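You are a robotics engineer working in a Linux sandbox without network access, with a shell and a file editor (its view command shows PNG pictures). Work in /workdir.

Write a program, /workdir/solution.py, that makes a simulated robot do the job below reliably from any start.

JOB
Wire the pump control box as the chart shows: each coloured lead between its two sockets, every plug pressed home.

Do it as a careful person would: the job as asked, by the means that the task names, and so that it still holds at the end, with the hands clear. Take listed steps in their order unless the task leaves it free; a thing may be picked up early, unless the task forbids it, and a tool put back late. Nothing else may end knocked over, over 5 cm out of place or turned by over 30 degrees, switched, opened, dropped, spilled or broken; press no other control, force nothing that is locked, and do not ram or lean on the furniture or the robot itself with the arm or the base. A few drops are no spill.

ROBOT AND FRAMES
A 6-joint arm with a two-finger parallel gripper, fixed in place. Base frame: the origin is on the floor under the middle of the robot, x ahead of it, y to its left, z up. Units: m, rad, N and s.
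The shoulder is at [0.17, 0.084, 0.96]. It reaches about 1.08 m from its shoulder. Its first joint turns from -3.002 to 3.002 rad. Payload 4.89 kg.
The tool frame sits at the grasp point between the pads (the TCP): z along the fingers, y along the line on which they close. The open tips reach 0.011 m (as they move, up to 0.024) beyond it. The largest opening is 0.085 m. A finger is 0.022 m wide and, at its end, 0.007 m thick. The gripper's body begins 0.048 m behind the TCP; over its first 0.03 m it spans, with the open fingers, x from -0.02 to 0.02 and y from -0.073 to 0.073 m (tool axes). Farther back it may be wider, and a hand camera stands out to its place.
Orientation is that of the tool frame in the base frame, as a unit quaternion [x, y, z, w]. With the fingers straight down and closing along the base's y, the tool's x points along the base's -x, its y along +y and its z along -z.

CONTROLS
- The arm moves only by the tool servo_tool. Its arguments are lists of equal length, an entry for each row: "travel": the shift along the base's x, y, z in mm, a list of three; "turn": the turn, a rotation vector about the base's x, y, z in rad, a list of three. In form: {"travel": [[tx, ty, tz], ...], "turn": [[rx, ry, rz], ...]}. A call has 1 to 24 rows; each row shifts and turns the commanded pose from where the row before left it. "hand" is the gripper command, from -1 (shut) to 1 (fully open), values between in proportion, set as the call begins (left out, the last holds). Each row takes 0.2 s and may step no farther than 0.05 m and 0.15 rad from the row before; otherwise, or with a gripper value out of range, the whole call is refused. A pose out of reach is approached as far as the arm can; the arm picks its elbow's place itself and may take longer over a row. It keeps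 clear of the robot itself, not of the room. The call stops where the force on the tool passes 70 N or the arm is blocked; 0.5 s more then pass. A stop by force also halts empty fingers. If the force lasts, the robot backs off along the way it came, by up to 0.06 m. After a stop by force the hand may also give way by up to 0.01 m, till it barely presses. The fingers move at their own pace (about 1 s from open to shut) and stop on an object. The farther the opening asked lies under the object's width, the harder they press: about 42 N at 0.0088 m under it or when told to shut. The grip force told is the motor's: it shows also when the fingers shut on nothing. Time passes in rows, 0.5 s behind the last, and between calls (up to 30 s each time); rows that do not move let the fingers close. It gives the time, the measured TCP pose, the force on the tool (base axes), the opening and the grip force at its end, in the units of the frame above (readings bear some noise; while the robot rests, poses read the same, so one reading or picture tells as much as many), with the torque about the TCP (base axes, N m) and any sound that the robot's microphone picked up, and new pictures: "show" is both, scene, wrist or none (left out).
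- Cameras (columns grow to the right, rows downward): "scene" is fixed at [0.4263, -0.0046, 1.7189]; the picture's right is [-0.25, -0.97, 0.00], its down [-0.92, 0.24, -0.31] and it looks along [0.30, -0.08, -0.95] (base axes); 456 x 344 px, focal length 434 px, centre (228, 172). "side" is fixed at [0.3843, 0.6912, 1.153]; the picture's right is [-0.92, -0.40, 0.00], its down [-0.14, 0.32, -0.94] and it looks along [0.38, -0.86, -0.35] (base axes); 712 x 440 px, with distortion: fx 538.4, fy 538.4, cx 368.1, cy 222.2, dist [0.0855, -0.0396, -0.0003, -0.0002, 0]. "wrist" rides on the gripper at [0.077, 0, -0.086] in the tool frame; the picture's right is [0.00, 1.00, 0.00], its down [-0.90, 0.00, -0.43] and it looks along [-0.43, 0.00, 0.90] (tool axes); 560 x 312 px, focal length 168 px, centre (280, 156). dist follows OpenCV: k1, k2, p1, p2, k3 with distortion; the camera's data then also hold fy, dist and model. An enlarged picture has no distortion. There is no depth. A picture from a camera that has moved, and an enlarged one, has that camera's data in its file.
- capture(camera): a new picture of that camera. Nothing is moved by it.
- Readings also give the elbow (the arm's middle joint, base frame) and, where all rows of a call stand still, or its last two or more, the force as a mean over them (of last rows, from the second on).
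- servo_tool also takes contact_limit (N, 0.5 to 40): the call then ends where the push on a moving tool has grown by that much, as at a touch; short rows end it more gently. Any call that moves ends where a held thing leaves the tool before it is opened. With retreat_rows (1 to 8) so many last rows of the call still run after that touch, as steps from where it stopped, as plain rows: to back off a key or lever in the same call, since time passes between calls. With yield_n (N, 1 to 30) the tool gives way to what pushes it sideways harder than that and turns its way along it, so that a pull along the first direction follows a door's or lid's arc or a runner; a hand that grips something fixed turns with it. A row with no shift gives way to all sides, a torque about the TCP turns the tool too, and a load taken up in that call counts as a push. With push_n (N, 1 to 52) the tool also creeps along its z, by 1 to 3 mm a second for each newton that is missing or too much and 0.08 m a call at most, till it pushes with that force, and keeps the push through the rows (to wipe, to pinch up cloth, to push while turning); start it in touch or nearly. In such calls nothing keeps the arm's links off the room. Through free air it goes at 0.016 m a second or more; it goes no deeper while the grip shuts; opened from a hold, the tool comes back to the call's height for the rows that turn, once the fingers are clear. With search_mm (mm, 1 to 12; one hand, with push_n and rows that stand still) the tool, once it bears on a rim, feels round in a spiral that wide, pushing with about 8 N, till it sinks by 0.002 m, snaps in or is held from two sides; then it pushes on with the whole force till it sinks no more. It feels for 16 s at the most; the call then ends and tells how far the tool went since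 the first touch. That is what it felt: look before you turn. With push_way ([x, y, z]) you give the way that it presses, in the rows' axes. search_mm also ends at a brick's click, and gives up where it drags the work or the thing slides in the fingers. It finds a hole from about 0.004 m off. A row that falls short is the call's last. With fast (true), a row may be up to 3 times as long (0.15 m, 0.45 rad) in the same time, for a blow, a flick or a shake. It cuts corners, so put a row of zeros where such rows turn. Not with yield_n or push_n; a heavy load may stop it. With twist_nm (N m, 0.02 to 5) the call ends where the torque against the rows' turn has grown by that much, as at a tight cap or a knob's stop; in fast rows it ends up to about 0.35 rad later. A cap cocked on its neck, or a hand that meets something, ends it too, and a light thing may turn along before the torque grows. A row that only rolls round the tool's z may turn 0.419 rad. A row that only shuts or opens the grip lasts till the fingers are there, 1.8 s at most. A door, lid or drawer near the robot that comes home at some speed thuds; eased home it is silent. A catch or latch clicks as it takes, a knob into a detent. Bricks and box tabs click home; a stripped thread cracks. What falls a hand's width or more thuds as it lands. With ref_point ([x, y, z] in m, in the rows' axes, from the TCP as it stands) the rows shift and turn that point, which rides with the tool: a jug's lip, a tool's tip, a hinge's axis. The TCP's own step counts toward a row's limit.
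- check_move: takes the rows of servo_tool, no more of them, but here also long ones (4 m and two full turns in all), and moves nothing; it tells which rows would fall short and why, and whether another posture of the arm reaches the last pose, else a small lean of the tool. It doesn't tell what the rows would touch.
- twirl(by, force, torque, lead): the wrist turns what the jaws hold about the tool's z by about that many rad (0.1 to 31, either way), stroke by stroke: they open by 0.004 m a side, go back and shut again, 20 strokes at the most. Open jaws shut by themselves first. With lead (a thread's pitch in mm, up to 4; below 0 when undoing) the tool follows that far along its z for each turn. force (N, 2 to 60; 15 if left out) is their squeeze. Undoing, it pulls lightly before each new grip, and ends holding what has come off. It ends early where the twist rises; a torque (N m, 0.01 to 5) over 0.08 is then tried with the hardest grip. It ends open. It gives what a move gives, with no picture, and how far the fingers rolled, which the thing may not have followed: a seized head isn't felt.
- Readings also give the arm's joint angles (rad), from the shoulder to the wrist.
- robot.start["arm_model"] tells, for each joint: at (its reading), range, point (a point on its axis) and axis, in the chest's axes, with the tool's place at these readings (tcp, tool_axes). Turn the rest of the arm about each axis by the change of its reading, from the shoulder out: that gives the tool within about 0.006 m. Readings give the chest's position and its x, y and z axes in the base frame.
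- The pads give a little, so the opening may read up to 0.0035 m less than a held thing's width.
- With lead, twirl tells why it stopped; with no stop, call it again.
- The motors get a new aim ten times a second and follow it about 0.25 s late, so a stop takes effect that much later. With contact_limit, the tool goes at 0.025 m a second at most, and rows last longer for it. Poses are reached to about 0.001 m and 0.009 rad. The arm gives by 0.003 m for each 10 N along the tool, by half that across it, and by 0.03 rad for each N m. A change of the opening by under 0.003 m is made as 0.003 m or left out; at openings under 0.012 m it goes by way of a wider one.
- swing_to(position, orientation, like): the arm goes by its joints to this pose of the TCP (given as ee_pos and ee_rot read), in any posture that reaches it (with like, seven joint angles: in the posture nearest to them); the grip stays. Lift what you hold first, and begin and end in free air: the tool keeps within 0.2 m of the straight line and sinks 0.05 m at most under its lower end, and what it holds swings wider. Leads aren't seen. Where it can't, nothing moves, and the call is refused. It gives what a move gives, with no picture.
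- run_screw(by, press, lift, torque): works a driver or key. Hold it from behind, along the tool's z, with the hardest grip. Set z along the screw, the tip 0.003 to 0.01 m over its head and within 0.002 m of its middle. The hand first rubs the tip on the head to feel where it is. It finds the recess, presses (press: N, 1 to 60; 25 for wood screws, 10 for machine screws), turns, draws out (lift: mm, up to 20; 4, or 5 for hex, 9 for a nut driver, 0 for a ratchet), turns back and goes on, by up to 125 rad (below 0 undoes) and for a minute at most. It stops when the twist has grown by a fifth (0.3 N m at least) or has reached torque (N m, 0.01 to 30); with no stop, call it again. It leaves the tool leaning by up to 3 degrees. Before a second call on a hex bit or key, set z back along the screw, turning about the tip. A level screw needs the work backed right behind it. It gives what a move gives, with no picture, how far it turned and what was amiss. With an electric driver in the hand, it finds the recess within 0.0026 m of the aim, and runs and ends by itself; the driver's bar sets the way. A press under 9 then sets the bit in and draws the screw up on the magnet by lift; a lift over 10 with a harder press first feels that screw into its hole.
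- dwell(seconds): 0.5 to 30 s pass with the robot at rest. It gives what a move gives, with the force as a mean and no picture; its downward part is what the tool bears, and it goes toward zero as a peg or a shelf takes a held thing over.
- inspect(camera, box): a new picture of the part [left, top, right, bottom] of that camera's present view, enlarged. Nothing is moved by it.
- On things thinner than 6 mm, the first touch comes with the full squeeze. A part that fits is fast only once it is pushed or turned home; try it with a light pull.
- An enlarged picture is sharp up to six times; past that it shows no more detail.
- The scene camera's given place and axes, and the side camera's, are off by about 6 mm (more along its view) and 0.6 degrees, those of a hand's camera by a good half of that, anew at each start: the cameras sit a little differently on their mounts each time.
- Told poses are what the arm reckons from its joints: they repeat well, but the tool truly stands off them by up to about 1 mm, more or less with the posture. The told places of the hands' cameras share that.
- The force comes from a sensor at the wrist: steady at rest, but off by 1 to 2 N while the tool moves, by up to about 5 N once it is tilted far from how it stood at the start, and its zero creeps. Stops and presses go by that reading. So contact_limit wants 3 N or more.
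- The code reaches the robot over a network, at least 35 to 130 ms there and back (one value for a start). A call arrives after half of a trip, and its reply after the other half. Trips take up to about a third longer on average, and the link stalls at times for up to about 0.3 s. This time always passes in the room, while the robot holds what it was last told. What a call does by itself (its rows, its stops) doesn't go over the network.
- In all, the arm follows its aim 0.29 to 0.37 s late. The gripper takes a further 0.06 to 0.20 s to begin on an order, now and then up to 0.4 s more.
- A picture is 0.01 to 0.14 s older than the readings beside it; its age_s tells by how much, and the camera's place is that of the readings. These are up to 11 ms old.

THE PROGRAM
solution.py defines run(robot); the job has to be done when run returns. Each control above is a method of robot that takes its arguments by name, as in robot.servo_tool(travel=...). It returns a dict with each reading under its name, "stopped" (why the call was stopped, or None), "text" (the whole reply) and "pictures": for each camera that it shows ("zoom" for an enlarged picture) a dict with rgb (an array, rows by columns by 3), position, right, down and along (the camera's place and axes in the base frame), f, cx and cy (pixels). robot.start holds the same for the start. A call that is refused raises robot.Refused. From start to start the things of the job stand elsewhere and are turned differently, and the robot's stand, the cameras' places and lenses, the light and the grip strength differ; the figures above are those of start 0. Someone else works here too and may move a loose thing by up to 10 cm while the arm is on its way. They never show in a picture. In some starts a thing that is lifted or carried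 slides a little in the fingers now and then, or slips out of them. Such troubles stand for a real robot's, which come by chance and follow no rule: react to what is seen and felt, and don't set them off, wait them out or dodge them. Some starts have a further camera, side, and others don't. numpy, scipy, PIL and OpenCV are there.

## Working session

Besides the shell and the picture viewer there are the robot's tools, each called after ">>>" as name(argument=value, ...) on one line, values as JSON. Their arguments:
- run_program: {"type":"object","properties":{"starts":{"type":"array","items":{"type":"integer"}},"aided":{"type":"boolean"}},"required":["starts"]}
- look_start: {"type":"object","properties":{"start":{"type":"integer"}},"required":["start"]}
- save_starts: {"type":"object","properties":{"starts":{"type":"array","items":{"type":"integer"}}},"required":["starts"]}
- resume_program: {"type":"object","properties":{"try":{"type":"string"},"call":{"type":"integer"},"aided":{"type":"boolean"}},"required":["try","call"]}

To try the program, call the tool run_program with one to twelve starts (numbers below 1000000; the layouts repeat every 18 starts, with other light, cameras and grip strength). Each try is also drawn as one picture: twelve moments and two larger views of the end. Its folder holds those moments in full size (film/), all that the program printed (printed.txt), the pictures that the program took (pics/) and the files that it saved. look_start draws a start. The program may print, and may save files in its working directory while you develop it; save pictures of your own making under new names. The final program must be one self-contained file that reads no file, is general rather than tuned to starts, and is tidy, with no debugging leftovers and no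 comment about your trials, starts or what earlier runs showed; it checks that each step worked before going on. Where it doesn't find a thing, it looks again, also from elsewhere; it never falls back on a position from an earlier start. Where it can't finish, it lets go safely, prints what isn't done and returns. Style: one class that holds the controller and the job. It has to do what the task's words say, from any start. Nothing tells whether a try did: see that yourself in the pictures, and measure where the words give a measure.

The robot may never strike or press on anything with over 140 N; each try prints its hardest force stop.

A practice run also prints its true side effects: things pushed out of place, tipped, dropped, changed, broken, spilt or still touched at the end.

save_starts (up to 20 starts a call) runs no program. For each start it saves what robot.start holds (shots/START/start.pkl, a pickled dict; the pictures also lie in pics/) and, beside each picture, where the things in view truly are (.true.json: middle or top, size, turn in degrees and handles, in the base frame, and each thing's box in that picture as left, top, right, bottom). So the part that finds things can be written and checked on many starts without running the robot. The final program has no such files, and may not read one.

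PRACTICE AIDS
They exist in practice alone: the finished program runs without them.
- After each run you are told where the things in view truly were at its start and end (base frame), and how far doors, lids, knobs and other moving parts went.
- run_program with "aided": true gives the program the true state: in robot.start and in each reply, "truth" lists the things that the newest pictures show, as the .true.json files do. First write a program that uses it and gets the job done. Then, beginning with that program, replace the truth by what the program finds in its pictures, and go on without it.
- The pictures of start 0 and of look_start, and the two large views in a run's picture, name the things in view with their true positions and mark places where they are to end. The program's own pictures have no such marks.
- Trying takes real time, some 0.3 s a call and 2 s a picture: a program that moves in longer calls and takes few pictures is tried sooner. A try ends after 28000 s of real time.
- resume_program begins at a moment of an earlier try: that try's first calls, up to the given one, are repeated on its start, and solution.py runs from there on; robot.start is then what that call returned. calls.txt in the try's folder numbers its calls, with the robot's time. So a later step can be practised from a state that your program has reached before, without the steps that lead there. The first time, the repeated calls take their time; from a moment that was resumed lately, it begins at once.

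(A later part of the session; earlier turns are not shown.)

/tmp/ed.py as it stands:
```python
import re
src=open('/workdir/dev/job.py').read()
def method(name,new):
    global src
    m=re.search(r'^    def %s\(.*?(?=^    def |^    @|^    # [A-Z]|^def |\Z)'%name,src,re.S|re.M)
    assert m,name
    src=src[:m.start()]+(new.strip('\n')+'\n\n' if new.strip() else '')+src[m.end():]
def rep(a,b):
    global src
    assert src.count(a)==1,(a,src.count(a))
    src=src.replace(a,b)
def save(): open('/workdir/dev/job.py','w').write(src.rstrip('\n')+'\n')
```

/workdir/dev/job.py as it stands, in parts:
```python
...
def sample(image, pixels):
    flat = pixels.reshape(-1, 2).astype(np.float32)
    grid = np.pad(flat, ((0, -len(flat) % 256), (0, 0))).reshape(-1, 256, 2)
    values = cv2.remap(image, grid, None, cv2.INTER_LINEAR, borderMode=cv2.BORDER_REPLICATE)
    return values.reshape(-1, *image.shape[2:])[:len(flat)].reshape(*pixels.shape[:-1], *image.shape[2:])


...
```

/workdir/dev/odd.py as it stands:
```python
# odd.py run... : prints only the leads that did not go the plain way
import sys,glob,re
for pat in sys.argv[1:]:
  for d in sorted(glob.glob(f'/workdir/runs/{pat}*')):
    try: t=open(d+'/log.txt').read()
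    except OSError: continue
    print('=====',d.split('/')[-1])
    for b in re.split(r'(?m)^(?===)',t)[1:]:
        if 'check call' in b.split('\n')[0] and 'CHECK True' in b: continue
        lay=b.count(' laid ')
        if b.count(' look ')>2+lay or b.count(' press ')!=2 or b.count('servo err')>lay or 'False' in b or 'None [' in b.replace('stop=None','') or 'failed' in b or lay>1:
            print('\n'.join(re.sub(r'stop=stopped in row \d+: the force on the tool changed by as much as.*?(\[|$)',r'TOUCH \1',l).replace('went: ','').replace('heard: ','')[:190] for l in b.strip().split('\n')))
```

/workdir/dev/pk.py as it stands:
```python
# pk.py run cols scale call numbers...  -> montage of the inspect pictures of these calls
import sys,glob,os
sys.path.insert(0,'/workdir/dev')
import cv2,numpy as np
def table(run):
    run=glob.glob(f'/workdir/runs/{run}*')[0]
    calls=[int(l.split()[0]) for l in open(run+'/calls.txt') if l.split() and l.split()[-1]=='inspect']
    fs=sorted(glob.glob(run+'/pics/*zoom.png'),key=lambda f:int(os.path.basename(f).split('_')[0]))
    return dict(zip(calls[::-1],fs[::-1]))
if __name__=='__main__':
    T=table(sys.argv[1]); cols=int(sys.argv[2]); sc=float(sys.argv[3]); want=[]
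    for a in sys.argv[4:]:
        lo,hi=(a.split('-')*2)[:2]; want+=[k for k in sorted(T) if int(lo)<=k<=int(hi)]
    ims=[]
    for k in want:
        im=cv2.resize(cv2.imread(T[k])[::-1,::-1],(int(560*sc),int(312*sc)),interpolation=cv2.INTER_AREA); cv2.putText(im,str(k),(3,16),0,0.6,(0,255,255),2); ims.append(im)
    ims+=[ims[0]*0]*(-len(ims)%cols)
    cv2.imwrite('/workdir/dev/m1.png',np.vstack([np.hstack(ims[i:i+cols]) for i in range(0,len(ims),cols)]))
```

>>> run_program(starts=[1,3,4,5])

```text
start 1: the program crashed; ended at 433 s after 233 calls; force stops 0; side effects: none; picture: runs/020_start1/film.png
truly, at the start (base frame, m): brown lead middle [0.83, 0.42, 0.743]; brown plug middle [0.834, 0.356, 0.746], turned -15.0 degrees; brown plug middle [0.794, 0.367, 0.746], turned -15.0 degrees; red lead middle [0.794, 0.313, 0.743]; red plug middle [0.812, 0.252, 0.746], turned -3.0 degrees; red plug middle [0.77, 0.254, 0.746], turned -3.0 degrees; blue lead middle [0.655, 0.42, 0.743]; blue plug middle [0.69, 0.364, 0.746], turned 13.0 degrees; blue plug middle [0.649, 0.354, 0.746], turned 14.0 degrees; green lead middle [0.558, 0.349, 0.742]; green plug middle [0.619, 0.276, 0.746], turned 27.0 degrees; green plug middle [0.581, 0.257, 0.746], turned 27.0 degrees; black lead middle [0.842, -0.21, 0.743]; black plug middle [0.865, -0.151, 0.746], turned -1.0 degrees; black plug middle [0.823, -0.15, 0.746], turned -2.0 degrees; orange lead middle [0.707, -0.207, 0.743]
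truly, at the end (base frame, m): brown lead middle [0.78, 0.168, 0.853]; brown plug middle [0.773, 0.142, 0.794], turned -157.0 degrees; brown plug middle [0.771, 0.196, 0.794], turned -175.0 degrees; red lead middle [0.777, 0.08, 0.854]; red plug middle [0.773, 0.056, 0.794], turned -157.0 degrees; red plug middle [0.773, 0.104, 0.794], turned -157.0 degrees; blue lead middle [0.655, 0.42, 0.743]; blue plug middle [0.69, 0.364, 0.746], turned 13.0 degrees; blue plug middle [0.649, 0.354, 0.746], turned 14.0 degrees; green lead middle [0.558, 0.349, 0.742]; green plug middle [0.619, 0.276, 0.746], turned 27.0 degrees; green plug middle [0.581, 0.257, 0.746], turned 27.0 degrees; black lead middle [0.779, -0.009, 0.854]; black plug middle [0.773, 0.018, 0.794], turned 33.0 degrees; black plug middle [0.778, -0.036, 0.794], turned 37.0 degrees; orange lead middle [0.733, 0.0, 0.859]
Traceback (most recent call last):
  File "solution.py", line 4, in run
    Dbg(Spy(robot)).run()
    ~~~~~~~~~~~~~~~~~~~^^
  File "/workdir/dev/dbg.py", line 74, in run
    with contextlib.redirect_stdout(f): super().run()
                                        ~~~~~~~~~~~^^
  File "/workdir/dev/job.py", line 1215, in run
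    self.work()
    ~~~~~~~~~^^
  File "/workdir/dev/job.py", line 1200, in work
    self.wire(colour)
    ~~~~~~~~~^^^^^^^^
  File "/workdir/dev/dbg.py", line 57, in wire
    s.save(f'{s.name}_{c}'); super().wire(c); print('DONE',c,s.is_wired(c),s.state['clock'])
                             ~~~~~~~~~~~~^^^
  File "/workdir/dev/job.py", line 1184, in wire
    self.advance(colour)
    ~~~~~~~~~~~~^^^^^^^^
  File "/workdir/dev/job.py", line 1125, in advance
    plugs, views = self.locate(colour, 2 - len(seated))
                   ~~~~~~~~~~~^^^^^^^^^^^^^^^^^^^^^^^^^
  File "/workdir/dev/job.py", line 848, in locate
    found, views = self.look_at(colour, point, elevations)
                   ~~~~~~~~~~~~^^^^^^^^^^^^^^^^^^^^^^^^^^^
  File "/workdir/dev/dbg.py", line 34, in look_at
    found,views=super().look_at(c,point,*a); print(f'#{s.robot.n} look',c,s.loc(point).round(),*a,[f'{sc:.2f} {s.pl(p)}' for sc,p in found]); return found,views
                ~~~~~~~~~~~~~~~^^^^^^^^^^^^
  File "/workdir/dev/job.py", line 824, in look_at
    guesses = find_plugs(views, points, ANYHOW) + find_plugs(views, points[points[:, 2] < self.bench + RADIUS + 0.001], LYING)
                                                  ~~~~~~~~~~^^^^^^^^^^^^^^^^^^^^^^^^^^^^^^^^^^^^^^^^^^^^^^^^^^^^^^^^^^^^^^^^^^
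  File "/workdir/dev/job.py", line 324, in find_plugs
    depth = sample(inside, pixels).T * ((points - view["eye"]) @ view["axes"][:, 2]) / view["f"]
            ~~~~~~^^^^^^^^^^^^^^^^
  File "/workdir/dev/job.py", line 72, in sample
    values = cv2.remap(image, grid, None, cv2.INTER_LINEAR, borderMode=cv2.BORDER_REPLICATE)
cv2.error: OpenCV(4.12.0) /io/opencv/modules/imgproc/src/imgwarp.cpp:1703: error: (-215:Assertion failed) !_map1.empty() in function 'remap'

start 3: the program crashed; ended at 362 s after 196 calls; force stops 0; side effects: none; picture: runs/020_start3/film.png
truly, at the start (base frame, m): brown lead middle [0.802, 0.291, 0.743]; brown plug middle [0.815, 0.229, 0.746], turned -8.0 degrees; brown plug middle [0.773, 0.234, 0.746], turned -8.0 degrees; red lead middle [0.769, 0.226, 0.743]; red plug middle [0.763, 0.163, 0.746], turned -25.0 degrees; red plug middle [0.725, 0.181, 0.746], turned -25.0 degrees; blue lead middle [0.631, 0.26, 0.743]; blue plug middle [0.653, 0.198, 0.746], turned 1.0 degrees; blue plug middle [0.611, 0.197, 0.746], turned 1.0 degrees; green lead middle [0.497, 0.25, 0.742]; green plug middle [0.517, 0.157, 0.746], turned -1.0 degrees; green plug middle [0.475, 0.157, 0.746], turned -1.0 degrees; black lead middle [0.859, -0.291, 0.743]; black plug middle [0.848, -0.228, 0.746], turned 29.0 degrees; black plug middle [0.811, -0.248, 0.746], turned 29.0 degrees; orange lead middle [0.719, -0.298, 0.743]
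truly, at the end (base frame, m): brown lead middle [0.726, 0.068, 0.854]; brown plug middle [0.723, 0.042, 0.794], turned -161.0 degrees; brown plug middle [0.721, 0.096, 0.794], turned -172.0 degrees; red lead middle [0.727, -0.02, 0.854]; red plug middle [0.723, -0.044, 0.794], turned -145.0 degrees; red plug middle [0.723, 0.004, 0.794], turned -157.0 degrees; blue lead middle [0.631, 0.26, 0.743]; blue plug middle [0.653, 0.198, 0.746], turned 1.0 degrees; blue plug middle [0.611, 0.197, 0.746], turned 1.0 degrees; green lead middle [0.497, 0.25, 0.742]; green plug middle [0.517, 0.157, 0.746], turned -1.0 degrees; green plug middle [0.475, 0.157, 0.746], turned -1.0 degrees; black lead middle [0.729, -0.108, 0.854]; black plug middle [0.723, -0.082, 0.794], turned 34.0 degrees; black plug middle [0.728, -0.136, 0.794], turned 37.0 degrees; orange lead middle [0.681, -0.103, 0.86]
Traceback (most recent call last):
  File "solution.py", line 4, in run
    Dbg(Spy(robot)).run()
    ~~~~~~~~~~~~~~~~~~~^^
  File "/workdir/dev/dbg.py", line 74, in run
    with contextlib.redirect_stdout(f): super().run()
                                        ~~~~~~~~~~~^^
  File "/workdir/dev/job.py", line 1215, in run
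    self.work()
    ~~~~~~~~~^^
  File "/workdir/dev/job.py", line 1200, in work
    self.wire(colour)
    ~~~~~~~~~^^^^^^^^
  File "/workdir/dev/dbg.py", line 57, in wire
    s.save(f'{s.name}_{c}'); super().wire(c); print('DONE',c,s.is_wired(c),s.state['clock'])
                             ~~~~~~~~~~~~^^^
  File "/workdir/dev/job.py", line 1184, in wire
    self.advance(colour)
    ~~~~~~~~~~~~^^^^^^^^
  File "/workdir/dev/job.py", line 1125, in advance
    plugs, views = self.locate(colour, 2 - len(seated))
                   ~~~~~~~~~~~^^^^^^^^^^^^^^^^^^^^^^^^^
  File "/workdir/dev/job.py", line 848, in locate
    found, views = self.look_at(colour, point, elevations)
                   ~~~~~~~~~~~~^^^^^^^^^^^^^^^^^^^^^^^^^^^
  File "/workdir/dev/dbg.py", line 34, in look_at
    found,views=super().look_at(c,point,*a); print(f'#{s.robot.n} look',c,s.loc(point).round(),*a,[f'{sc:.2f} {s.pl(p)}' for sc,p in found]); return found,views
                ~~~~~~~~~~~~~~~^^^^^^^^^^^^
  File "/workdir/dev/job.py", line 824, in look_at
    guesses = find_plugs(views, points, ANYHOW) + find_plugs(views, points[points[:, 2] < self.bench + RADIUS + 0.001], LYING)
                                                  ~~~~~~~~~~^^^^^^^^^^^^^^^^^^^^^^^^^^^^^^^^^^^^^^^^^^^^^^^^^^^^^^^^^^^^^^^^^^
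  File "/workdir/dev/job.py", line 324, in find_plugs
    depth = sample(inside, pixels).T * ((points - view["eye"]) @ view["axes"][:, 2]) / view["f"]
            ~~~~~~^^^^^^^^^^^^^^^^
  File "/workdir/dev/job.py", line 72, in sample
    values = cv2.remap(image, grid, None, cv2.INTER_LINEAR, borderMode=cv2.BORDER_REPLICATE)
cv2.error: OpenCV(4.12.0) /io/opencv/modules/imgproc/src/imgwarp.cpp:1703: error: (-215:Assertion failed) !_map1.empty() in function 'remap'

start 4: the program crashed; ended at 743 s after 374 calls; force stops 0; side effects: none; picture: runs/020_start4/film.png
truly, at the start (base frame, m): brown lead middle [0.771, 0.263, 0.743]; brown plug middle [0.813, 0.216, 0.746], turned 22.0 degrees; brown plug middle [0.775, 0.198, 0.746], turned 22.0 degrees; red lead middle [0.718, 0.238, 0.743]; red plug middle [0.722, 0.174, 0.746], turned -16.0 degrees; red plug middle [0.681, 0.187, 0.746], turned -16.0 degrees; blue lead middle [0.602, 0.292, 0.743]; blue plug middle [0.625, 0.23, 0.746], turned 2.0 degrees; blue plug middle [0.583, 0.229, 0.746], turned 2.0 degrees; green lead middle [0.528, 0.272, 0.742]; green plug middle [0.526, 0.177, 0.746], turned -14.0 degrees; green plug middle [0.485, 0.187, 0.746], turned -14.0 degrees; black lead middle [0.744, -0.34, 0.743]; black plug middle [0.79, -0.297, 0.746], turned -27.0 degrees; black plug middle [0.754, -0.277, 0.746], turned -31.0 degrees; orange lead middle [0.755, -0.264, 0.743]
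truly, at the end (base frame, m): brown lead middle [0.726, 0.069, 0.854]; brown plug middle [0.723, 0.042, 0.794], turned -154.0 degrees; brown plug middle [0.721, 0.096, 0.794], turned -157.0 degrees; red lead middle [0.727, -0.02, 0.854]; red plug middle [0.723, -0.044, 0.794], turned -157.0 degrees; red plug middle [0.723, 0.004, 0.794], turned -156.0 degrees; blue lead middle [0.602, 0.292, 0.743]; blue plug middle [0.625, 0.23, 0.746], turned 2.0 degrees; blue plug middle [0.583, 0.229, 0.746], turned 2.0 degrees; green lead middle [0.528, 0.272, 0.742]; green plug middle [0.526, 0.177, 0.746], turned -14.0 degrees; green plug middle [0.485, 0.187, 0.746], turned -14.0 degrees; black lead middle [0.732, -0.322, 0.743]; black plug middle [0.788, -0.293, 0.746], turned -45.0 degrees; black plug middle [0.768, -0.273, 0.746], turned -56.0 degrees; orange lead middle [0.684, -0.104, 0.861]
Traceback (most recent call last):
  File "solution.py", line 4, in run
    Dbg(Spy(robot)).run()
    ~~~~~~~~~~~~~~~~~~~^^
  File "/workdir/dev/dbg.py", line 74, in run
    with contextlib.redirect_stdout(f): super().run()
                                        ~~~~~~~~~~~^^
  File "/workdir/dev/job.py", line 1215, in run
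    self.work()
    ~~~~~~~~~^^
  File "/workdir/dev/job.py", line 1200, in work
    self.wire(colour)
    ~~~~~~~~~^^^^^^^^
  File "/workdir/dev/dbg.py", line 57, in wire
    s.save(f'{s.name}_{c}'); super().wire(c); print('DONE',c,s.is_wired(c),s.state['clock'])
                             ~~~~~~~~~~~~^^^
  File "/workdir/dev/job.py", line 1184, in wire
    self.advance(colour)
    ~~~~~~~~~~~~^^^^^^^^
  File "/workdir/dev/job.py", line 1125, in advance
    plugs, views = self.locate(colour, 2 - len(seated))
                   ~~~~~~~~~~~^^^^^^^^^^^^^^^^^^^^^^^^^
  File "/workdir/dev/job.py", line 848, in locate
    found, views = self.look_at(colour, point, elevations)
                   ~~~~~~~~~~~~^^^^^^^^^^^^^^^^^^^^^^^^^^^
  File "/workdir/dev/dbg.py", line 34, in look_at
    found,views=super().look_at(c,point,*a); print(f'#{s.robot.n} look',c,s.loc(point).round(),*a,[f'{sc:.2f} {s.pl(p)}' for sc,p in found]); return found,views
                ~~~~~~~~~~~~~~~^^^^^^^^^^^^
  File "/workdir/dev/job.py", line 824, in look_at
    guesses = find_plugs(views, points, ANYHOW) + find_plugs(views, points[points[:, 2] < self.bench + RADIUS + 0.001], LYING)
                                                  ~~~~~~~~~~^^^^^^^^^^^^^^^^^^^^^^^^^^^^^^^^^^^^^^^^^^^^^^^^^^^^^^^^^^^^^^^^^^
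  File "/workdir/dev/job.py", line 324, in find_plugs
    depth = sample(inside, pixels).T * ((points - view["eye"]) @ view["axes"][:, 2]) / view["f"]
            ~~~~~~^^^^^^^^^^^^^^^^
  File "/workdir/dev/job.py", line 72, in sample
    values = cv2.remap(image, grid, None, cv2.INTER_LINEAR, borderMode=cv2.BORDER_REPLICATE)
cv2.error: OpenCV(4.12.0) /io/opencv/modules/imgproc/src/imgwarp.cpp:1703: error: (-215:Assertion failed) !_map1.empty() in function 'remap'

start 5: the program crashed; ended at 608 s after 290 calls; force stops 0; side effects: none; picture: runs/020_start5/film.png
truly, at the start (base frame, m): brown lead middle [0.909, 0.303, 0.743]; brown plug middle [0.91, 0.239, 0.746], turned -18.0 degrees; brown plug middle [0.87, 0.252, 0.746], turned -18.0 degrees; red lead middle [0.778, 0.394, 0.743]; red plug middle [0.807, 0.337, 0.746], turned 8.0 degrees; red plug middle [0.765, 0.331, 0.746], turned 8.0 degrees; blue lead middle [0.738, 0.32, 0.743]; blue plug middle [0.777, 0.266, 0.746], turned 15.0 degrees; blue plug middle [0.737, 0.255, 0.746], turned 15.0 degrees; green lead middle [0.649, 0.44, 0.742]; green plug middle [0.629, 0.347, 0.746], turned -25.0 degrees; green plug middle [0.591, 0.365, 0.746], turned -25.0 degrees; black lead middle [0.969, -0.095, 0.743]; black plug middle [0.991, -0.035, 0.746], turned 0.0 degrees; black plug middle [0.949, -0.034, 0.746], turned 0.0 degrees; orange lead middle [0.878, -0.176, 0.743]
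truly, at the end (base frame, m): brown lead middle [0.827, 0.169, 0.854]; brown plug middle [0.823, 0.142, 0.794], turned -167.0 degrees; brown plug middle [0.821, 0.196, 0.794], turned -172.0 degrees; red lead middle [0.827, 0.08, 0.854]; red plug middle [0.823, 0.056, 0.794], turned -157.0 degrees; red plug middle [0.823, 0.104, 0.794], turned -166.0 degrees; blue lead middle [0.743, 0.322, 0.743]; blue plug middle [0.777, 0.265, 0.746], turned 10.0 degrees; blue plug middle [0.737, 0.256, 0.746], turned 10.0 degrees; green lead middle [0.649, 0.44, 0.742]; green plug middle [0.629, 0.347, 0.746], turned -25.0 degrees; green plug middle [0.591, 0.365, 0.746], turned -25.0 degrees; black lead middle [0.83, -0.009, 0.854]; black plug middle [0.823, 0.018, 0.794], turned 26.0 degrees; black plug middle [0.828, -0.036, 0.794], turned 38.0 degrees; orange lead middle [0.784, -0.002, 0.86]
Traceback (most recent call last):
  File "solution.py", line 4, in run
    Dbg(Spy(robot)).run()
    ~~~~~~~~~~~~~~~~~~~^^
  File "/workdir/dev/dbg.py", line 74, in run
    with contextlib.redirect_stdout(f): super().run()
                                        ~~~~~~~~~~~^^
  File "/workdir/dev/job.py", line 1215, in run
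    self.work()
    ~~~~~~~~~^^
  File "/workdir/dev/job.py", line 1200, in work
    self.wire(colour)
    ~~~~~~~~~^^^^^^^^
  File "/workdir/dev/dbg.py", line 57, in wire
    s.save(f'{s.name}_{c}'); super().wire(c); print('DONE',c,s.is_wired(c),s.state['clock'])
                             ~~~~~~~~~~~~^^^
  File "/workdir/dev/job.py", line 1184, in wire
    self.advance(colour)
    ~~~~~~~~~~~~^^^^^^^^
  File "/workdir/dev/job.py", line 1125, in advance
    plugs, views = self.locate(colour, 2 - len(seated))
                   ~~~~~~~~~~~^^^^^^^^^^^^^^^^^^^^^^^^^
  File "/workdir/dev/job.py", line 848, in locate
    found, views = self.look_at(colour, point, elevations)
                   ~~~~~~~~~~~~^^^^^^^^^^^^^^^^^^^^^^^^^^^
  File "/workdir/dev/dbg.py", line 34, in look_at
    found,views=super().look_at(c,point,*a); print(f'#{s.robot.n} look',c,s.loc(point).round(),*a,[f'{sc:.2f} {s.pl(p)}' for sc,p in found]); return found,views
                ~~~~~~~~~~~~~~~^^^^^^^^^^^^
  File "/workdir/dev/job.py", line 824, in look_at
    guesses = find_plugs(views, points, ANYHOW) + find_plugs(views, points[points[:, 2] < self.bench + RADIUS + 0.001], LYING)
                                                  ~~~~~~~~~~^^^^^^^^^^^^^^^^^^^^^^^^^^^^^^^^^^^^^^^^^^^^^^^^^^^^^^^^^^^^^^^^^^
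  File "/workdir/dev/job.py", line 324, in find_plugs
    depth = sample(inside, pixels).T * ((points - view["eye"]) @ view["axes"][:, 2]) / view["f"]
            ~~~~~~^^^^^^^^^^^^^^^^
  File "/workdir/dev/job.py", line 72, in sample
    values = cv2.remap(image, grid, None, cv2.INTER_LINEAR, borderMode=cv2.BORDER_REPLICATE)
cv2.error: OpenCV(4.12.0) /io/opencv/modules/imgproc/src/imgwarp.cpp:1703: error: (-215:Assertion failed) !_map1.empty() in function 'remap'
```

```bash
cd /workdir; python3 - <<'EOF'
exec(open('/tmp/ed.py').read())
rep("((0, -len(flat) % 256), (0, 0))","((0, 256 - len(flat) % 256), (0, 0))")
save()
EOF
python3 dev/odd.py 020_start1 020_start3 020_start5 | cut -c1-190; python3 dev/odd.py 020_start4 | cut -c1-170 | head -50
```

```text
===== 020_start1
== 020_start1_black call 21
#25 look black [ 118. -231.  -36.] (70, 50) ['0.88 (104 -218 -36|-0.03 -1.00 0.00)', '0.85 (146 -219 -36|-0.04 -1.00 0.00)']
#31  take True [ 104. -218.  -36.] 35 -2 0.0057 0.012
#36  partner (array([  5.,  28., -36.]), array([-0.27, -0.04,  0.96])) []
  seat motor COM 15 spot [ 54. -60.   0.]
#42  touch 8  77.8 [  58.  -116.3    6.7] []
#43  press 22  80.1 [  58.2 -116.2   -0.2] ['snap']
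#45    servo err 10.1 t=84.8 at=[   0.3 -131.8   35.3] F=[-0.5, -1.1, 1.0] T=[0.06, 0.02, 0.06] open=0.0248 stop=None []
#49 look black [ 54. -60.  22.] (22, 13) ['0.79 (56 -60 10|-0.07 -0.16 0.99)']
#54  take True [ 56. -60.  10.] 35 -4 0.0057 0.0128
  seat overload OUT 0 spot [ 54. -60.   0.]
#58  touch 8  102.8 [ 53.4 -62.6   7.1] []
#59  press 22  105.2 [ 53.8 -62.   -0.2] ['snap']
#61    servo err 10.1 t=109.9 at=[ -6.5 -61.7  34.5] F=[-0.2, -0.4, 0.5] T=[-0.02, -0.01, 0.02] open=0.0253 stop=None []
#65  rise True bla:0.3 bla:0.2
DONE black True 113.9
== 020_start1_red call 65
#69 look red [ 77. 173. -36.] (70, 50) ['1.06 (90 161 -36|0.05 1.00 0.00)', '1.02 (49 163 -36|0.05 1.00 0.00)']
#74  take True [ 90. 161. -36.] 45 -3 0.0057 0.012
#79  partner (array([ 10.,  30., -29.]), array([-0.14,  0.17,  0.97])) []
  seat overload IN 0 spot [57. 27.  0.]
#85  touch 8  154.2 [ 52.6 -24.    7.2] []
#86  press 22  156.5 [ 52.9 -23.8   0.5] ['snap']
#88    servo err 9.6 t=161.3 at=[ -8.5 -24.   34.7] F=[-0.7, -0.9, 1.7] T=[0.01, 0.09, 0.07] open=0.0248 stop=None []
#92 look red [57. 27. 22.] (22, 13) ['0.93 (53 28 10|0.04 -0.12 0.99)']
#97  take True [53. 28. 10.] 35 -2 0.0057 0.012
  seat switch OUT 0 spot [57. 27.  0.]
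#101  touch 8  179.0 [53.2 24.   7.4] []
#102  press 22  181.3 [53.4 24.1  0.4] ['snap']
#104    servo err 10.1 t=185.8 at=[-5.6 23.4 35.3] F=[-0.8, -0.5, 0.4] T=[0.01, -0.09, 0.02] open=0.0248 stop=None []
#108  rise True red:0.2 red:0.1
DONE red True 189.8
== 020_start1_brown call 108
#112 look brown [ 87. 284. -36.] (70, 50) ['0.97 (70 276 -36|0.26 0.97 0.00)', '0.93 (110 266 -36|0.26 0.97 0.00)']
#117  take True [ 70. 276. -36.] 75 -15 0.0057 0.012
#121    servo err 26.8 t=219.9 at=[ 80.  280.3 -35.6] F=[-0.3, -0.4, 1.2] T=[0.06, -0.1, 0.06] open=0.012 TOUCH ["stopped in row 1: the force on the tool changed by as much as was asked; the
#123 put down t=223.7 at=[ 51.9 327.2  12.7] F=[-0.5, 0.7, -0.1] T=[-0.09, -0.11, 0.0] open=0.0248 stop=None []
#123  laid (80 280 -36|-0.50 0.86 0.00) -1.0
#127 look brown [ 74. 290. -36.] (70, 50) ['0.98 (80 282 -36|-0.56 0.83 0.00)']
#132  take True [ 80. 282. -36.] 35 34 0.0057 0.012
#140  partner (array([ 12., -29., -30.]), array([-0.19, -0.16,  0.97])) []
  seat mains L -15 spot [54. 60.  0.]
#146  touch 8  270.0 [ 50.9 116.5   7.6] []
#147  press 22  272.4 [ 50.8 116.2   0.7] ['snap']
#149    servo err 11.0 t=277.1 at=[ -6.  130.9  34.3] F=[-0.1, -0.4, 0.9] T=[0.03, 0.04, 0.03] open=0.0248 stop=None []
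#153 look brown [54. 60. 22.] (22, 13) ['0.96 (68 64 9|-0.38 0.10 0.92)']
#156  take False [68. 64.  9.] 35 -153 0.0057 0.0248
#160 look brown [63. 65. 20.] (22, 13) ['0.73 (38 90 -15|0.21 -0.14 0.97)', '0.53 (26 94 5|-0.08 -0.03 1.00)']
#160 FREE brown mains L
#164 look brown [ 51. 116.  12.] (22, 13) ['0.99 (50 117 0|0.03 -0.01 1.00)']
#169  take True [ 50. 117.   0.] 35 -52 0.0057 0.0125
#170    servo err 1.3 t=313.2 at=[ 50.4 116.1  69.5] F=[0.5, -0.1, -0.4] T=[-0.03, 0.02, -0.03] open=0.0125 stop=None ['pop']
#177  partner None []
  seat mains L -60 spot [72. 69.  0.]
#183  touch 8  339.0 [ 51.6 116.1   7.6] []
#184  press 22  341.3 [ 51.9 115.8   0.4] ['snap']
#186    servo err 10.3 t=346.0 at=[ 21.8 167.5  35.9] F=[0.2, 0.6, 0.2] T=[-0.06, -0.01, -0.03] open=0.0248 stop=None []
#190 look brown [72. 69. 22.] (22, 13) ['0.99 (63 55 9|-0.05 0.23 0.97)']
#195  take True [63. 55.  9.] 35 -7 0.0057 0.012
  seat switch IN 0 spot [72. 69.  0.]
#199  touch 8  365.1 [52.5 62.1  6.5] []
#200  press 22  367.4 [53.3 62.1 -0.6] ['snap']
#202    servo err 10.7 t=372.1 at=[-6.7 61.4 34.1] F=[0.0, -0.9, 1.0] T=[0.06, 0.07, 0.05] open=0.0248 stop=None []
#206  rise True bro:0.2 bro:0.2
DONE brown True 376.0
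== 020_start1_orange call 206
#210 look orange [   1. -224.  -36.] (70, 50) ['1.05 (30 -219 -36|-0.31 -0.95 0.00)', '1.04 (-10 -207 -36|-0.30 -0.95 0.00)']
#215  take True [ -10. -207.  -36.] 35 -18 0.0057 0.012
#220  partner (array([ 40.,  24., -59.]), array([0.07, 0.03, 1.  ])) []
  seat motor START 90 spot [-24. -48.   0.]
#226  touch 8  420.5 [  16.6 -116.2    7.8] []
#227  press 22  422.9 [  16.7 -116.2    0.5] ['snap']
#229    servo err 7.3 t=427.5 at=[  16.3 -174.6   39.3] F=[-0.3, -1.4, 1.7] T=[-0.01, -0.04, -0.05] open=0.0248 stop=None []
===== 020_start3
== 020_start3_black call 21
#25 look black [ 153. -222.  -36.] (70, 50) ['0.81 (136 -218 -36|0.49 -0.87 0.00)', '0.76 (172 -198 -36|0.49 -0.87 0.00)']
#31  take True [ 136. -218.  -36.] 75 29 0.0057 0.0119
#35    servo err 27.3 t=63.5 at=[ 140.2 -319.9  -35.6] F=[0.3, -0.2, 1.3] T=[-0.02, -0.03, -0.01] open=0.0119 TOUCH ["stopped in row 1: the force on the tool changed by as much as was asked;
#37 put down t=67.3 at=[ 113.1 -368.    12.9] F=[0.3, -0.3, 0.1] T=[0.03, 0.04, 0.02] open=0.0248 stop=None []
#37  laid (140 -320 -36|-0.50 -0.87 0.00) 1.0
#41 look black [ 134. -330.  -36.] (70, 50) ['0.86 (141 -322 -36|-0.57 -0.82 0.00)']
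#46  take True [ 141. -322.  -36.] 35 -34 0.0057 0.0119
#51  partner (array([  8.,  27., -26.]), array([-0.11,  0.18,  0.98])) []
  seat motor COM 15 spot [ 54. -60.   0.]
#57  touch 8  109.5 [  57.6 -116.1    8. ] []
#58  press 22  111.8 [  58.3 -116.1    0.4] ['snap']
#60    servo err 9.0 t=116.5 at=[   0.4 -130.6   37.1] F=[1.0, -0.6, 1.9] T=[0.02, 0.29, 0.04] open=0.0248 stop=None []
#64 look black [ 54. -60.  22.] (22, 13) ['0.73 (48 -79 10|0.06 0.10 0.99)']
#69  take True [ 48. -79.  10.] 35 -2 0.0057 0.0129
  seat overload OUT 0 spot [ 54. -60.   0.]
#73  touch 8  134.4 [ 53.2 -62.4   7.6] []
#74  press 22  136.8 [ 53.4 -62.2   0.4] ['snap']
#76    servo err 9.1 t=141.0 at=[ -5.8 -61.8  36.7] F=[1.3, -0.5, 1.6] T=[0.04, 0.29, 0.01] open=0.0252 stop=None []
#80  rise True bla:0.4 bla:0.4
DONE black True 145.3
== 020_start3_red call 80
#84 look red [ 67. 197. -36.] (70, 50) ['1.05 (88 173 -36|0.41 0.91 0.00)', '1.03 (50 190 -36|0.41 0.91 0.00)']
#89  take True [ 50. 190. -36.] 35 -24 0.0057 0.0119
#94  partner (array([  8., -31., -30.]), array([-0.13, -0.16,  0.98])) []
  seat switch OUT 0 spot [ 60. -27.   0.]
#100  touch 8  186.0 [53.3 23.8  7.7] []
#101  press 22  188.4 [53.3 23.9  0.3] ['snap']
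#103    servo err 8.4 t=192.6 at=[-6.  24.6 37.3] F=[1.1, -0.1, 1.8] T=[-0.01, 0.3, -0.02] open=0.0248 stop=None []
#107 look red [ 60. -27.  22.] (22, 13) ['1.00 (59 -24 10|-0.02 0.08 1.00)']
#112  take True [ 59. -24.  10.] 35 -9 0.0057 0.0129
  seat overload IN 0 spot [ 60. -27.   0.]
#116  touch 8  211.0 [ 52.7 -24.3   7.6] []
#117  press 22  213.4 [ 53.3 -24.2   0.1] ['snap']
#119    servo err 8.5 t=218.1 at=[ -5.7 -23.9  37.4] F=[1.3, -0.4, 1.6] T=[0.03, 0.32, -0.01] open=0.0252 stop=None []
#123  rise True red:0.2 red:0.1
DONE red True 222.0
== 020_start3_brown call 123
#127 look brown [130. 252. -36.] (70, 50) ['1.01 (144 237 -36|-0.21 0.98 0.00)', '1.00 (122 235 -36|-0.45 0.89 0.00)']
#132  take True [122. 235. -36.] 35 27 0.0057 0.0119
#140  partner (array([ 10., -29., -30.]), array([-0.2 , -0.15,  0.97])) []
  seat mains L -15 spot [54. 60.  0.]
#146  touch 8  269.6 [ 51.3 116.    8.6] []
#147  press 22  271.9 [ 51.5 116.1   1.3] ['snap']
#149    servo err 9.0 t=276.5 at=[ -6.7 131.4  37.7] F=[1.9, -0.1, 1.3] T=[0.04, 0.37, -0.06] open=0.0248 stop=None []
#153 look brown [54. 60. 22.] (22, 13) ['1.00 (56 74 10|-0.17 0.00 0.99)']
#158  take True [56. 74. 10.] 35 -1 0.0057 0.0122
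  seat switch IN 0 spot [54. 60.  0.]
#162  touch 8  295.6 [53.2 62.   7. ] []
#163  press 22  298.0 [53.6 62.1 -0. ] ['snap']
#165    servo err 9.6 t=302.5 at=[-6.1 61.2 36.3] F=[2.0, -0.3, 1.7] T=[0.04, 0.41, 0.0] open=0.0248 stop=None []
#169  rise True bro:0.4 bro:0.4
DONE brown True 306.4
== 020_start3_orange call 169
#173 look orange [  66. -215.  -36.] (70, 50) ['1.05 (40 -199 -36|-0.15 -0.99 0.00)']
#178  take True [  40. -199.  -36.] 35 -9 0.0057 0.0119
#183  partner (array([ 34.,  28., -53.]), array([0.07, 0.11, 0.99])) []
  seat motor START 75 spot [-24. -48.   0.]
#189  touch 8  350.0 [  16.3 -115.7    7.3] []
#190  press 22  352.3 [  16.7 -115.9    0.3] ['snap']
#192    servo err 7.7 t=356.4 at=[   0.8 -172.6   37.7] F=[-0.3, -0.8, 0.3] T=[0.06, -0.04, -0.01] open=0.0248 stop=None []
===== 020_start5
== 020_start5_black call 21
#25 look black [ 191. -117.  -36.] (70, 50) ['0.89 (179 -103 -36|-0.01 -1.00 0.00)', '0.77 (221 -103 -36|-0.01 -1.00 0.00)']
#31  take True [ 179. -103.  -36.] 75 0 0.0057 0.012
#35    servo err 27.0 t=60.9 at=[  60.1 -299.8  -35.5] F=[0.8, -0.9, 1.2] T=[0.07, 0.02, 0.0] open=0.012 TOUCH ["stopped in row 1: the force on the tool changed by as much as was asked; the 
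#37 put down t=64.6 at=[  31.9 -347.7   12.4] F=[0.1, -0.7, -0.4] T=[0.06, 0.02, -0.04] open=0.0253 stop=None []
#37  laid (60 -300 -36|-0.50 -0.87 0.00) 1.0
#41 look black [  54. -310.  -36.] (70, 50) ['0.80 (60 -302 -36|-0.57 -0.82 0.00)']
#46  take True [  60. -302.  -36.] 35 -35 0.0057 0.012
#51  partner (array([ 11.,  28., -27.]), array([-0.21,  0.15,  0.97])) []
  seat motor COM 15 spot [ 54. -60.   0.]
#57  touch 8  107.0 [  58.5 -116.4    7.2] []
#58  press 22  109.3 [  58.2 -116.6    0.3] ['snap']
#60    servo err 11.7 t=114.1 at=[   2.4 -131.3   34.8] F=[0.8, -0.1, 0.4] T=[-0.08, 0.17, -0.03] open=0.0253 stop=None []
#64 look black [ 54. -60.  22.] (22, 13) ['0.65 (67 -63 9|-0.25 -0.15 0.96)', '0.47 (140 -101 -5|-0.39 -0.05 0.92)', '0.45 (43 -57 31|0.90 -0.43 0.02)']
#68 look black [ 54. -60.  22.] (62, 45) ['0.52 (54 -69 26|0.65 0.28 -0.70)']
#77 survey brown:0.99,0.95,0.50 red:0.99,0.97,0.48 orange:0.99,0.97,0.54 green:1.00,1.00 blue:1.00,0.99,0.57 purple:0.98,0.98,0.57 black:0.53,0.46,0.44
#81 look black [-244. -529.  -36.] (70, 50) []
#85 look black [ 73. -54.   6.] (70, 55) ['0.52 (70 -64 6|-0.35 -0.06 0.94)']
#89 look black [ 73. -54.   6.] (38, 26) []
#95  take True [ 67. -63.   9.] 35 0 0.0057 0.0123
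  seat overload OUT 0 spot [ 54. -60.   0.]
#99  touch 8  181.5 [ 52.9 -62.2   6.9] []
#100  press 22  183.9 [ 53.7 -62.3   0. ] ['snap']
#102    servo err 10.9 t=188.5 at=[ -6.4 -62.2  34.7] F=[0.6, 0.3, 0.6] T=[-0.12, 0.16, -0.07] open=0.0253 stop=None []
#106  rise True bla:0.4 bla:0.3
DONE black True 192.5
== 020_start5_red call 106
#110 look red [  9. 253. -36.] (70, 50) ['1.06 (-3 240 -36|-0.13 0.99 0.00)', '1.06 (39 246 -36|-0.15 0.99 0.00)']
#115  take True [ -3. 240. -36.] 35 8 0.0057 0.012
#120  partner (array([ 10., -31., -31.]), array([-0.14, -0.14,  0.98])) []
  seat switch OUT 0 spot [ 63. -27.   0.]
#126  touch 8  233.5 [52.7 24.6  9.9] []
#127  press 22  235.9 [52.8 24.5  9.8] []
#128    servo err 7.6 t=236.8 at=[52.9 24.5 10.1] F=[-0.4, 0.1, 8.1] T=[-0.12, 0.11, -0.04] open=0.012 stop=None []
#130  touch 10 {'search_mm': 5} 254.8 [50.8 19.4  9.6] ['[-0.0025, -0.0052, -0.0004]']
#131  press 24  257.1 [50.7 19.5  9.5] []
#132    servo err 7.9 t=258.1 at=[50.5 19.5  9.6] F=[4.0, -0.9, 7.7] T=[-0.09, -0.09, -0.03] open=0.012 stop=None []
#134  touch 10 {'search_mm': 8} 276.0 [51.5 16.5  9.2] ['[-0.0007, -0.0065, -0.0002]']
#135  press 26  278.4 [51.3 16.5  9.1] []
#136    servo err 8.3 t=279.4 at=[51.3 16.5  9.2] F=[3.9, -0.6, 9.7] T=[-0.13, -0.16, -0.04] open=0.012 stop=None []
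#138  touch 10 {'search_mm': 12} 297.4 [50.9 15.9  9.4] ['[-0.0003, -0.0065, -0.0002]']
#139  press 28  299.8 [50.5 15.8  9.2] []
#140    servo err 8.2 t=300.7 at=[50.6 15.8  9.3] F=[5.6, 0.2, 13.0] T=[-0.05, -0.15, -0.01] open=0.012 stop=None []
#141    servo err 7.1 t=307.4 at=[48.2 16.5 82.2] F=[0.0, 0.1, 0.5] T=[-0.09, 0.08, -0.02] open=0.012 stop=None []
#144    servo err 23.2 t=316.2 at=[ 60.4 239.6 -36.1] F=[-0.8, 1.6, 3.0] T=[0.03, 0.0, 0.0] open=0.012 TOUCH ["stopped in row 1: the force on the tool changed by as much as was asked; the co
#146 put down t=319.9 at=[ 25.5 299.8   0.5] F=[-1.0, 1.1, 1.7] T=[0.06, 0.01, 0.03] open=0.0253 stop=None []
#146  laid (60 240 -36|-0.50 0.87 0.00) -1.0
#150 look red [ 54. 250. -36.] (70, 50) ['1.06 (62 243 -36|-0.58 0.81 0.00)', '1.05 (120 320 -36|-0.95 0.31 0.00)']
#155  take True [120. 320. -36.] 35 72 0.0057 0.012
#161  partner (array([  5.,  33., -30.]), array([-0.16,  0.16,  0.97])) []
  seat overload IN 0 spot [54. 27.  0.]
#167  touch 8  365.9 [ 53.1 -24.4   8.4] []
#168  press 22  368.3 [ 53.3 -24.3   1.2] ['snap']
#170    servo err 11.3 t=373.1 at=[ -6.3 -24.2  35. ] F=[0.4, 0.3, 0.6] T=[-0.11, 0.12, -0.06] open=0.0253 stop=None []
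#174 look red [54. 27. 22.] (22, 13) ['1.00 (69 27 10|-0.26 -0.06 0.96)']
#179  take True [69. 27. 10.] 35 4 0.0057 0.0127
  seat switch OUT 0 spot [54. 27.  0.]
#183  touch 8  391.9 [52.7 24.3  7.4] []
#184  press 22  394.2 [53.5 24.  -0.3] ['snap']
#186    servo err 10.6 t=399.0 at=[-5.6 24.1 33.9] F=[0.4, 0.0, 0.9] T=[-0.09, 0.14, -0.03] open=0.0253 stop=None []
#190  rise True red:0.2 red:0.1
DONE red True 403.0
== 020_start5_brown call 190
#194 look brown [114. 168. -36.] (70, 50) ['0.97 (96 161 -36|0.31 0.95 0.00)', '0.94 (136 148 -36|0.31 0.95 0.00)']
#199  take True [ 96. 161. -36.] 75 -18 0.0057 0.012
#203    servo err 26.8 t=434.4 at=[ 99.9 199.7 -35.6] F=[0.5, 0.4, 1.5] T=[-0.04, 0.02, -0.01] open=0.012 TOUCH ["stopped in row 1: the force on the tool changed by as much as was asked; the
#205 put down t=438.3 at=[ 72.8 247.4  12.4] F=[-0.3, -0.1, -0.1] T=[0.0, -0.04, 0.0] open=0.0253 stop=None []
#205  laid (100 200 -36|-0.50 0.87 0.00) -1.0
#209 look brown [ 94. 210. -36.] (70, 50) ['0.99 (100 202 -36|-0.60 0.80 0.00)']
#214  take True [100. 202. -36.] 35 37 0.0057 0.012
#219  partner (array([ 10., -28., -30.]), array([-0.12, -0.18,  0.98])) []
  seat mains L -15 spot [54. 60.  0.]
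#225  touch 8  480.2 [ 50.6 115.7   7.9] []
#226  press 22  482.6 [ 51.4 115.8   0.8] ['snap']
#228    servo err 11.0 t=487.1 at=[ -6.7 131.6  35.6] F=[0.3, 0.6, 1.1] T=[-0.1, 0.14, -0.09] open=0.0253 stop=None []
#232 look brown [54. 60. 22.] (22, 13) ['1.00 (65 62 10|-0.33 0.14 0.93)']
#237  take True [65. 62. 10.] 35 9 0.0057 0.0127
  seat switch IN 0 spot [54. 60.  0.]
#241  touch 8  505.7 [53.  62.2  7.3] []
#242  press 22  508.1 [53.7 61.6 -0. ] ['snap']
#244    servo err 10.7 t=512.8 at=[-6.  62.1 34.3] F=[0.6, 0.2, 0.8] T=[-0.11, 0.16, -0.07] open=0.0253 stop=None []
#248  rise True bro:0.1 bro:0.3
DONE brown True 516.8
== 020_start5_orange call 248
#252 look orange [  69. -203.  -36.] (70, 50) ['1.01 (52 -198 -36|0.49 -0.87 0.00)', '1.00 (88 -178 -36|0.49 -0.87 0.00)']
#257  take True [  52. -198.  -36.] 75 29 0.0057 0.012
#261    servo err 26.9 t=548.5 at=[  60.2 -199.1  -35.6] F=[-0.1, -1.1, 1.1] T=[0.14, -0.08, -0.04] open=0.012 TOUCH ["stopped in row 1: the force on the tool changed by as much as was asked
#263 put down t=552.4 at=[  60.2 -254.1   12.4] F=[-0.8, -0.9, -0.9] T=[0.12, -0.09, -0.05] open=0.0253 stop=None []
#263  laid (60 -200 -36|0.00 -1.00 0.00) 1.0
#267 look orange [  60. -212.  -36.] (70, 50) ['1.02 (62 -201 -36|-0.14 -0.99 0.00)']
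#272  take True [  62. -201.  -36.] 35 -8 0.0057 0.012
#277  partner (array([ 36.,  27., -52.]), array([0.03, 0.08, 1.  ])) []
  seat motor START 75 spot [-21. -48.   0.]
#283  touch 8  595.3 [  16.2 -116.7    6.2] []
#284  press 22  597.7 [  16.6 -116.6   -0.1] ['snap']
#286    servo err 9.2 t=602.3 at=[   0.5 -172.6   36.9] F=[-0.5, -1.6, 0.0] T=[0.11, -0.02, -0.09] open=0.0253 stop=None []
===== 020_start4
== 020_start4_black call 21
#25 look black [  94. -264.  -36.] (70, 50) ['0.87 (124 -267 -36|-0.46 -0.89 0.00)', '0.85 (88 -247 -36|-0.46 -0.89 0.00)']
#30    servo err 3.5 t=47.5 at=[  75.3 -273.5  -15.1] F=[1.2, 0.2, 4.3] T=[-0.2, 0.23, 0.14] open=0.0252 TOUCH ["stopped in row 1: the force on the tool changed by as muc
#31  take False [  88. -247.  -36.] 35 -27 0.0057 0.0249
#35 look black [ 106. -271.  -36.] (70, 50) ['0.86 (124 -267 -36|-0.46 -0.89 0.00)', '0.71 (88 -247 -36|-0.46 -0.89 0.00)']
#39    servo err 3.6 t=68.0 at=[ 110.7 -294.   -15. ] F=[1.8, -0.1, 4.1] T=[-0.15, 0.29, 0.24] open=0.0252 TOUCH ["stopped in row 1: the force on the tool changed by as m
#40  take False [ 124. -267.  -36.] 35 -27 0.0057 0.0249
#44 look black [ 106. -271.  -36.] (70, 50) ['0.77 (88 -247 -36|-0.46 -0.89 0.00)', '0.72 (124 -267 -36|-0.46 -0.89 0.00)', '0.54 (81 -260 -36|-0.48 -0.88 0.00)']
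#48    servo err 3.3 t=88.3 at=[  75.2 -272.6  -15.2] F=[1.9, 0.2, 4.2] T=[-0.15, 0.26, 0.2] open=0.0252 TOUCH ["stopped in row 1: the force on the tool changed by as muc
#49  take False [  88. -247.  -36.] 35 -27 0.0057 0.0249
#53 look black [  94. -264.  -36.] (70, 50) ['0.70 (124 -267 -36|-0.46 -0.89 0.00)', '0.64 (88 -247 -36|-0.46 -0.89 0.00)', '0.54 (82 -251 8|-0.56 -0.82 0.13)']
#57    servo err 3.0 t=108.4 at=[ 111.1 -293.   -15.5] F=[1.8, 0.1, 4.3] T=[-0.18, 0.27, 0.2] open=0.0249 TOUCH ["stopped in row 1: the force on the tool changed by as mu
#58  take False [ 124. -267.  -36.] 35 -28 0.0057 0.0249
#62 look black [ 106. -271.  -36.] (70, 50) ['0.62 (88 -247 -36|-0.47 -0.88 0.00)', '0.62 (124 -267 -36|-0.46 -0.89 0.00)', '0.54 (81 -260 -36|-0.48 -0.88 0.00)', '0.52 (
#71 survey brown:0.98,0.97,0.57 red:0.99,0.98,0.46 orange:0.99,0.98,0.55 green:1.00,1.00,0.59 blue:0.98,0.96,0.56 purple:0.99,0.99,0.60 black:0.83,0.82,0.50
#75 look black [ 106. -270.  -36.] (70, 50) ['0.72 (88 -247 -36|-0.46 -0.89 0.00)', '0.62 (124 -267 -36|-0.46 -0.89 0.00)']
#80    servo err 3.8 t=159.4 at=[  74.  -273.3  -14.7] F=[2.2, 0.3, 4.0] T=[-0.14, 0.25, 0.21] open=0.0249 TOUCH ["stopped in row 1: the force on the tool changed by as m
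#81  take False [  88. -247.  -36.] 35 -28 0.0057 0.0249
#85 look black [  94. -264.  -36.] (70, 50) ['0.69 (122 -272 -36|-0.48 -0.88 0.00)', '0.62 (84 -254 -36|-0.48 -0.88 0.00)', '0.55 (82 -251 8|-0.56 -0.82 0.12)']
#89    servo err 3.5 t=179.4 at=[  75.1 -273.   -15. ] F=[1.5, -0.6, 3.6] T=[-0.15, 0.22, 0.19] open=0.0249 TOUCH ["stopped in row 1: the force on the tool changed by as 
#90  take False [  84. -254.  -36.] 35 -29 0.0057 0.0249
#94 look black [ 104. -276.  -36.] (70, 50) ['0.60 (124 -267 -36|-0.46 -0.89 0.00)', '0.59 (88 -247 -36|-0.46 -0.89 0.00)', '0.53 (117 -281 -36|-0.48 -0.88 0.00)']
#103 survey brown:0.97,0.97,0.48 red:0.99,0.99,0.54 orange:0.99,0.98,0.65 green:1.00,1.00,0.59 blue:0.99,0.95,0.56 purple:0.99,0.99,0.50 black:0.82,0.80,0.49
#107 look black [  94. -264.  -36.] (70, 50) ['0.62 (124 -267 -36|-0.46 -0.89 0.00)', '0.55 (88 -247 -36|-0.46 -0.89 0.00)']
#111 look black [-243.  224.  -36.] (70, 50) []
#117    servo err 3.4 t=236.9 at=[ 110.6 -293.5  -15.1] F=[1.4, 0.0, 4.1] T=[-0.16, 0.25, 0.19] open=0.0249 TOUCH ["stopped in row 1: the force on the tool changed by as 
#118  take False [ 124. -267.  -36.] 35 -28 0.0057 0.0249
#122 look black [ 106. -271.  -36.] (70, 50) ['0.49 (87 -247 -36|-0.46 -0.89 0.00)', '0.48 (124 -267 -36|-0.46 -0.89 0.00)']
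#131 survey brown:0.98,0.98,0.52 red:0.99,0.98,0.58 orange:0.99,0.97,0.53 green:1.00,1.00,0.58 blue:0.98,0.96,0.53 purple:0.99,0.99,0.58 black:0.82,0.80,0.47
#135 look black [  94. -263.  -36.] (70, 50) ['0.54 (87 -247 -36|-0.46 -0.89 0.00)', '0.50 (124 -267 -36|-0.46 -0.89 0.00)']
#139 look black [-242.  162.  -36.] (70, 50) []
#143 look black [-243.  220.  -36.] (70, 50) []
#148    servo err 3.6 t=303.5 at=[  73.9 -273.7  -14.9] F=[1.9, -0.2, 4.5] T=[-0.14, 0.28, 0.23] open=0.0249 TOUCH ["stopped in row 1: the force on the tool changed by as
#149  take False [  87. -247.  -36.] 35 -27 0.0057 0.0244
#153 look black [  94. -264.  -36.] (70, 50) ['0.54 (82 -250 9|-0.54 -0.84 0.10)', '0.53 (86 -251 -36|-0.47 -0.88 0.00)', '0.49 (124 -267 -36|-0.46 -0.89 0.00)']
#162 survey brown:0.98,0.97,0.37 red:0.98,0.98,0.56 orange:0.98,0.98,0.57 green:1.00,1.00,0.60 blue:0.98,0.95,0.58 purple:0.99,0.99,0.59 black:0.83,0.81,0.53
#166 look black [ 106. -271.  -36.] (70, 50) ['0.54 (117 -282 -36|-0.48 -0.88 0.00)', '0.53 (80 -261 -36|-0.48 -0.88 0.00)', '0.51 (124 -267 -36|-0.46 -0.89 0.00)', '0.49
#170 look black [-242.  164.  -36.] (70, 50) []
#173  take False [  82. -250.    9.] 35 -122 0.0057 0.0255
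#177 look black [  77. -261.   -5.] (70, 50) ['0.56 (110 -299 -36|0.31 0.95 0.00)', '0.48 (124 -267 -36|-0.46 -0.89 0.00)']
#186 survey brown:0.96,0.95,0.47 red:0.99,0.98,0.53 orange:0.99,0.98,0.53 green:1.00,1.00,0.53 blue:0.97,0.96,0.50 purple:1.00,0.99,0.57 black:0.82,0.79,0.50
#190 look black [  94. -264.  -36.] (70, 50) ['0.52 (124 -267 -36|-0.46 -0.89 0.00)', '0.49 (81 -261 -36|-0.49 -0.87 0.00)']
#194 look black [-244. -221.  -36.] (70, 50) []
#198 look black [-242.  192.  -36.] (70, 50) []
#203    servo err 3.5 t=419.0 at=[ 119.6 -269.3  -15. ] F=[-0.1, 1.2, 1.7] T=[-0.14, 0.03, 0.07] open=0.0252 TOUCH ["stopped in row 1: the force on the tool changed by as
#204  take False [ 110. -299.  -36.] 35 -18 0.0057 0.0252
#208 look black [ 115. -284.  -36.] (70, 50) ['0.55 (124 -267 -36|-0.46 -0.89 0.00)', '0.53 (80 -261 -36|-0.48 -0.88 0.00)', '0.52 (116 -281 -36|-0.47 -0.88 0.00)', '0.48
#217 survey brown:0.97,0.97,0.45 red:0.98,0.98,0.45 orange:0.99,0.98,0.65 green:1.00,1.00,0.49 blue:0.98,0.97,0.52 purple:0.99,0.99,0.59 black:0.83,0.79,0.46
#221 look black [  94. -264.  -36.] (70, 50) ['0.51 (124 -267 -36|-0.46 -0.89 0.00)', '0.51 (81 -260 -36|-0.49 -0.87 0.00)', '0.47 (110 -288 -34|-0.36 0.22 0.91)']
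```

```bash
cd /workdir; python3 dev/pk.py 020_start4 2 1 23-28; cp dev/m1.png dev/m2.png; ls runs/020_start5/film
```

```text
00_0s.png
01_25s.png
02_57s.png
03_84s.png
04_109s.png
05_151s.png
06_188s.png
07_255s.png
08_335s.png
09_416s.png
10_515s.png
11_608s.png
```

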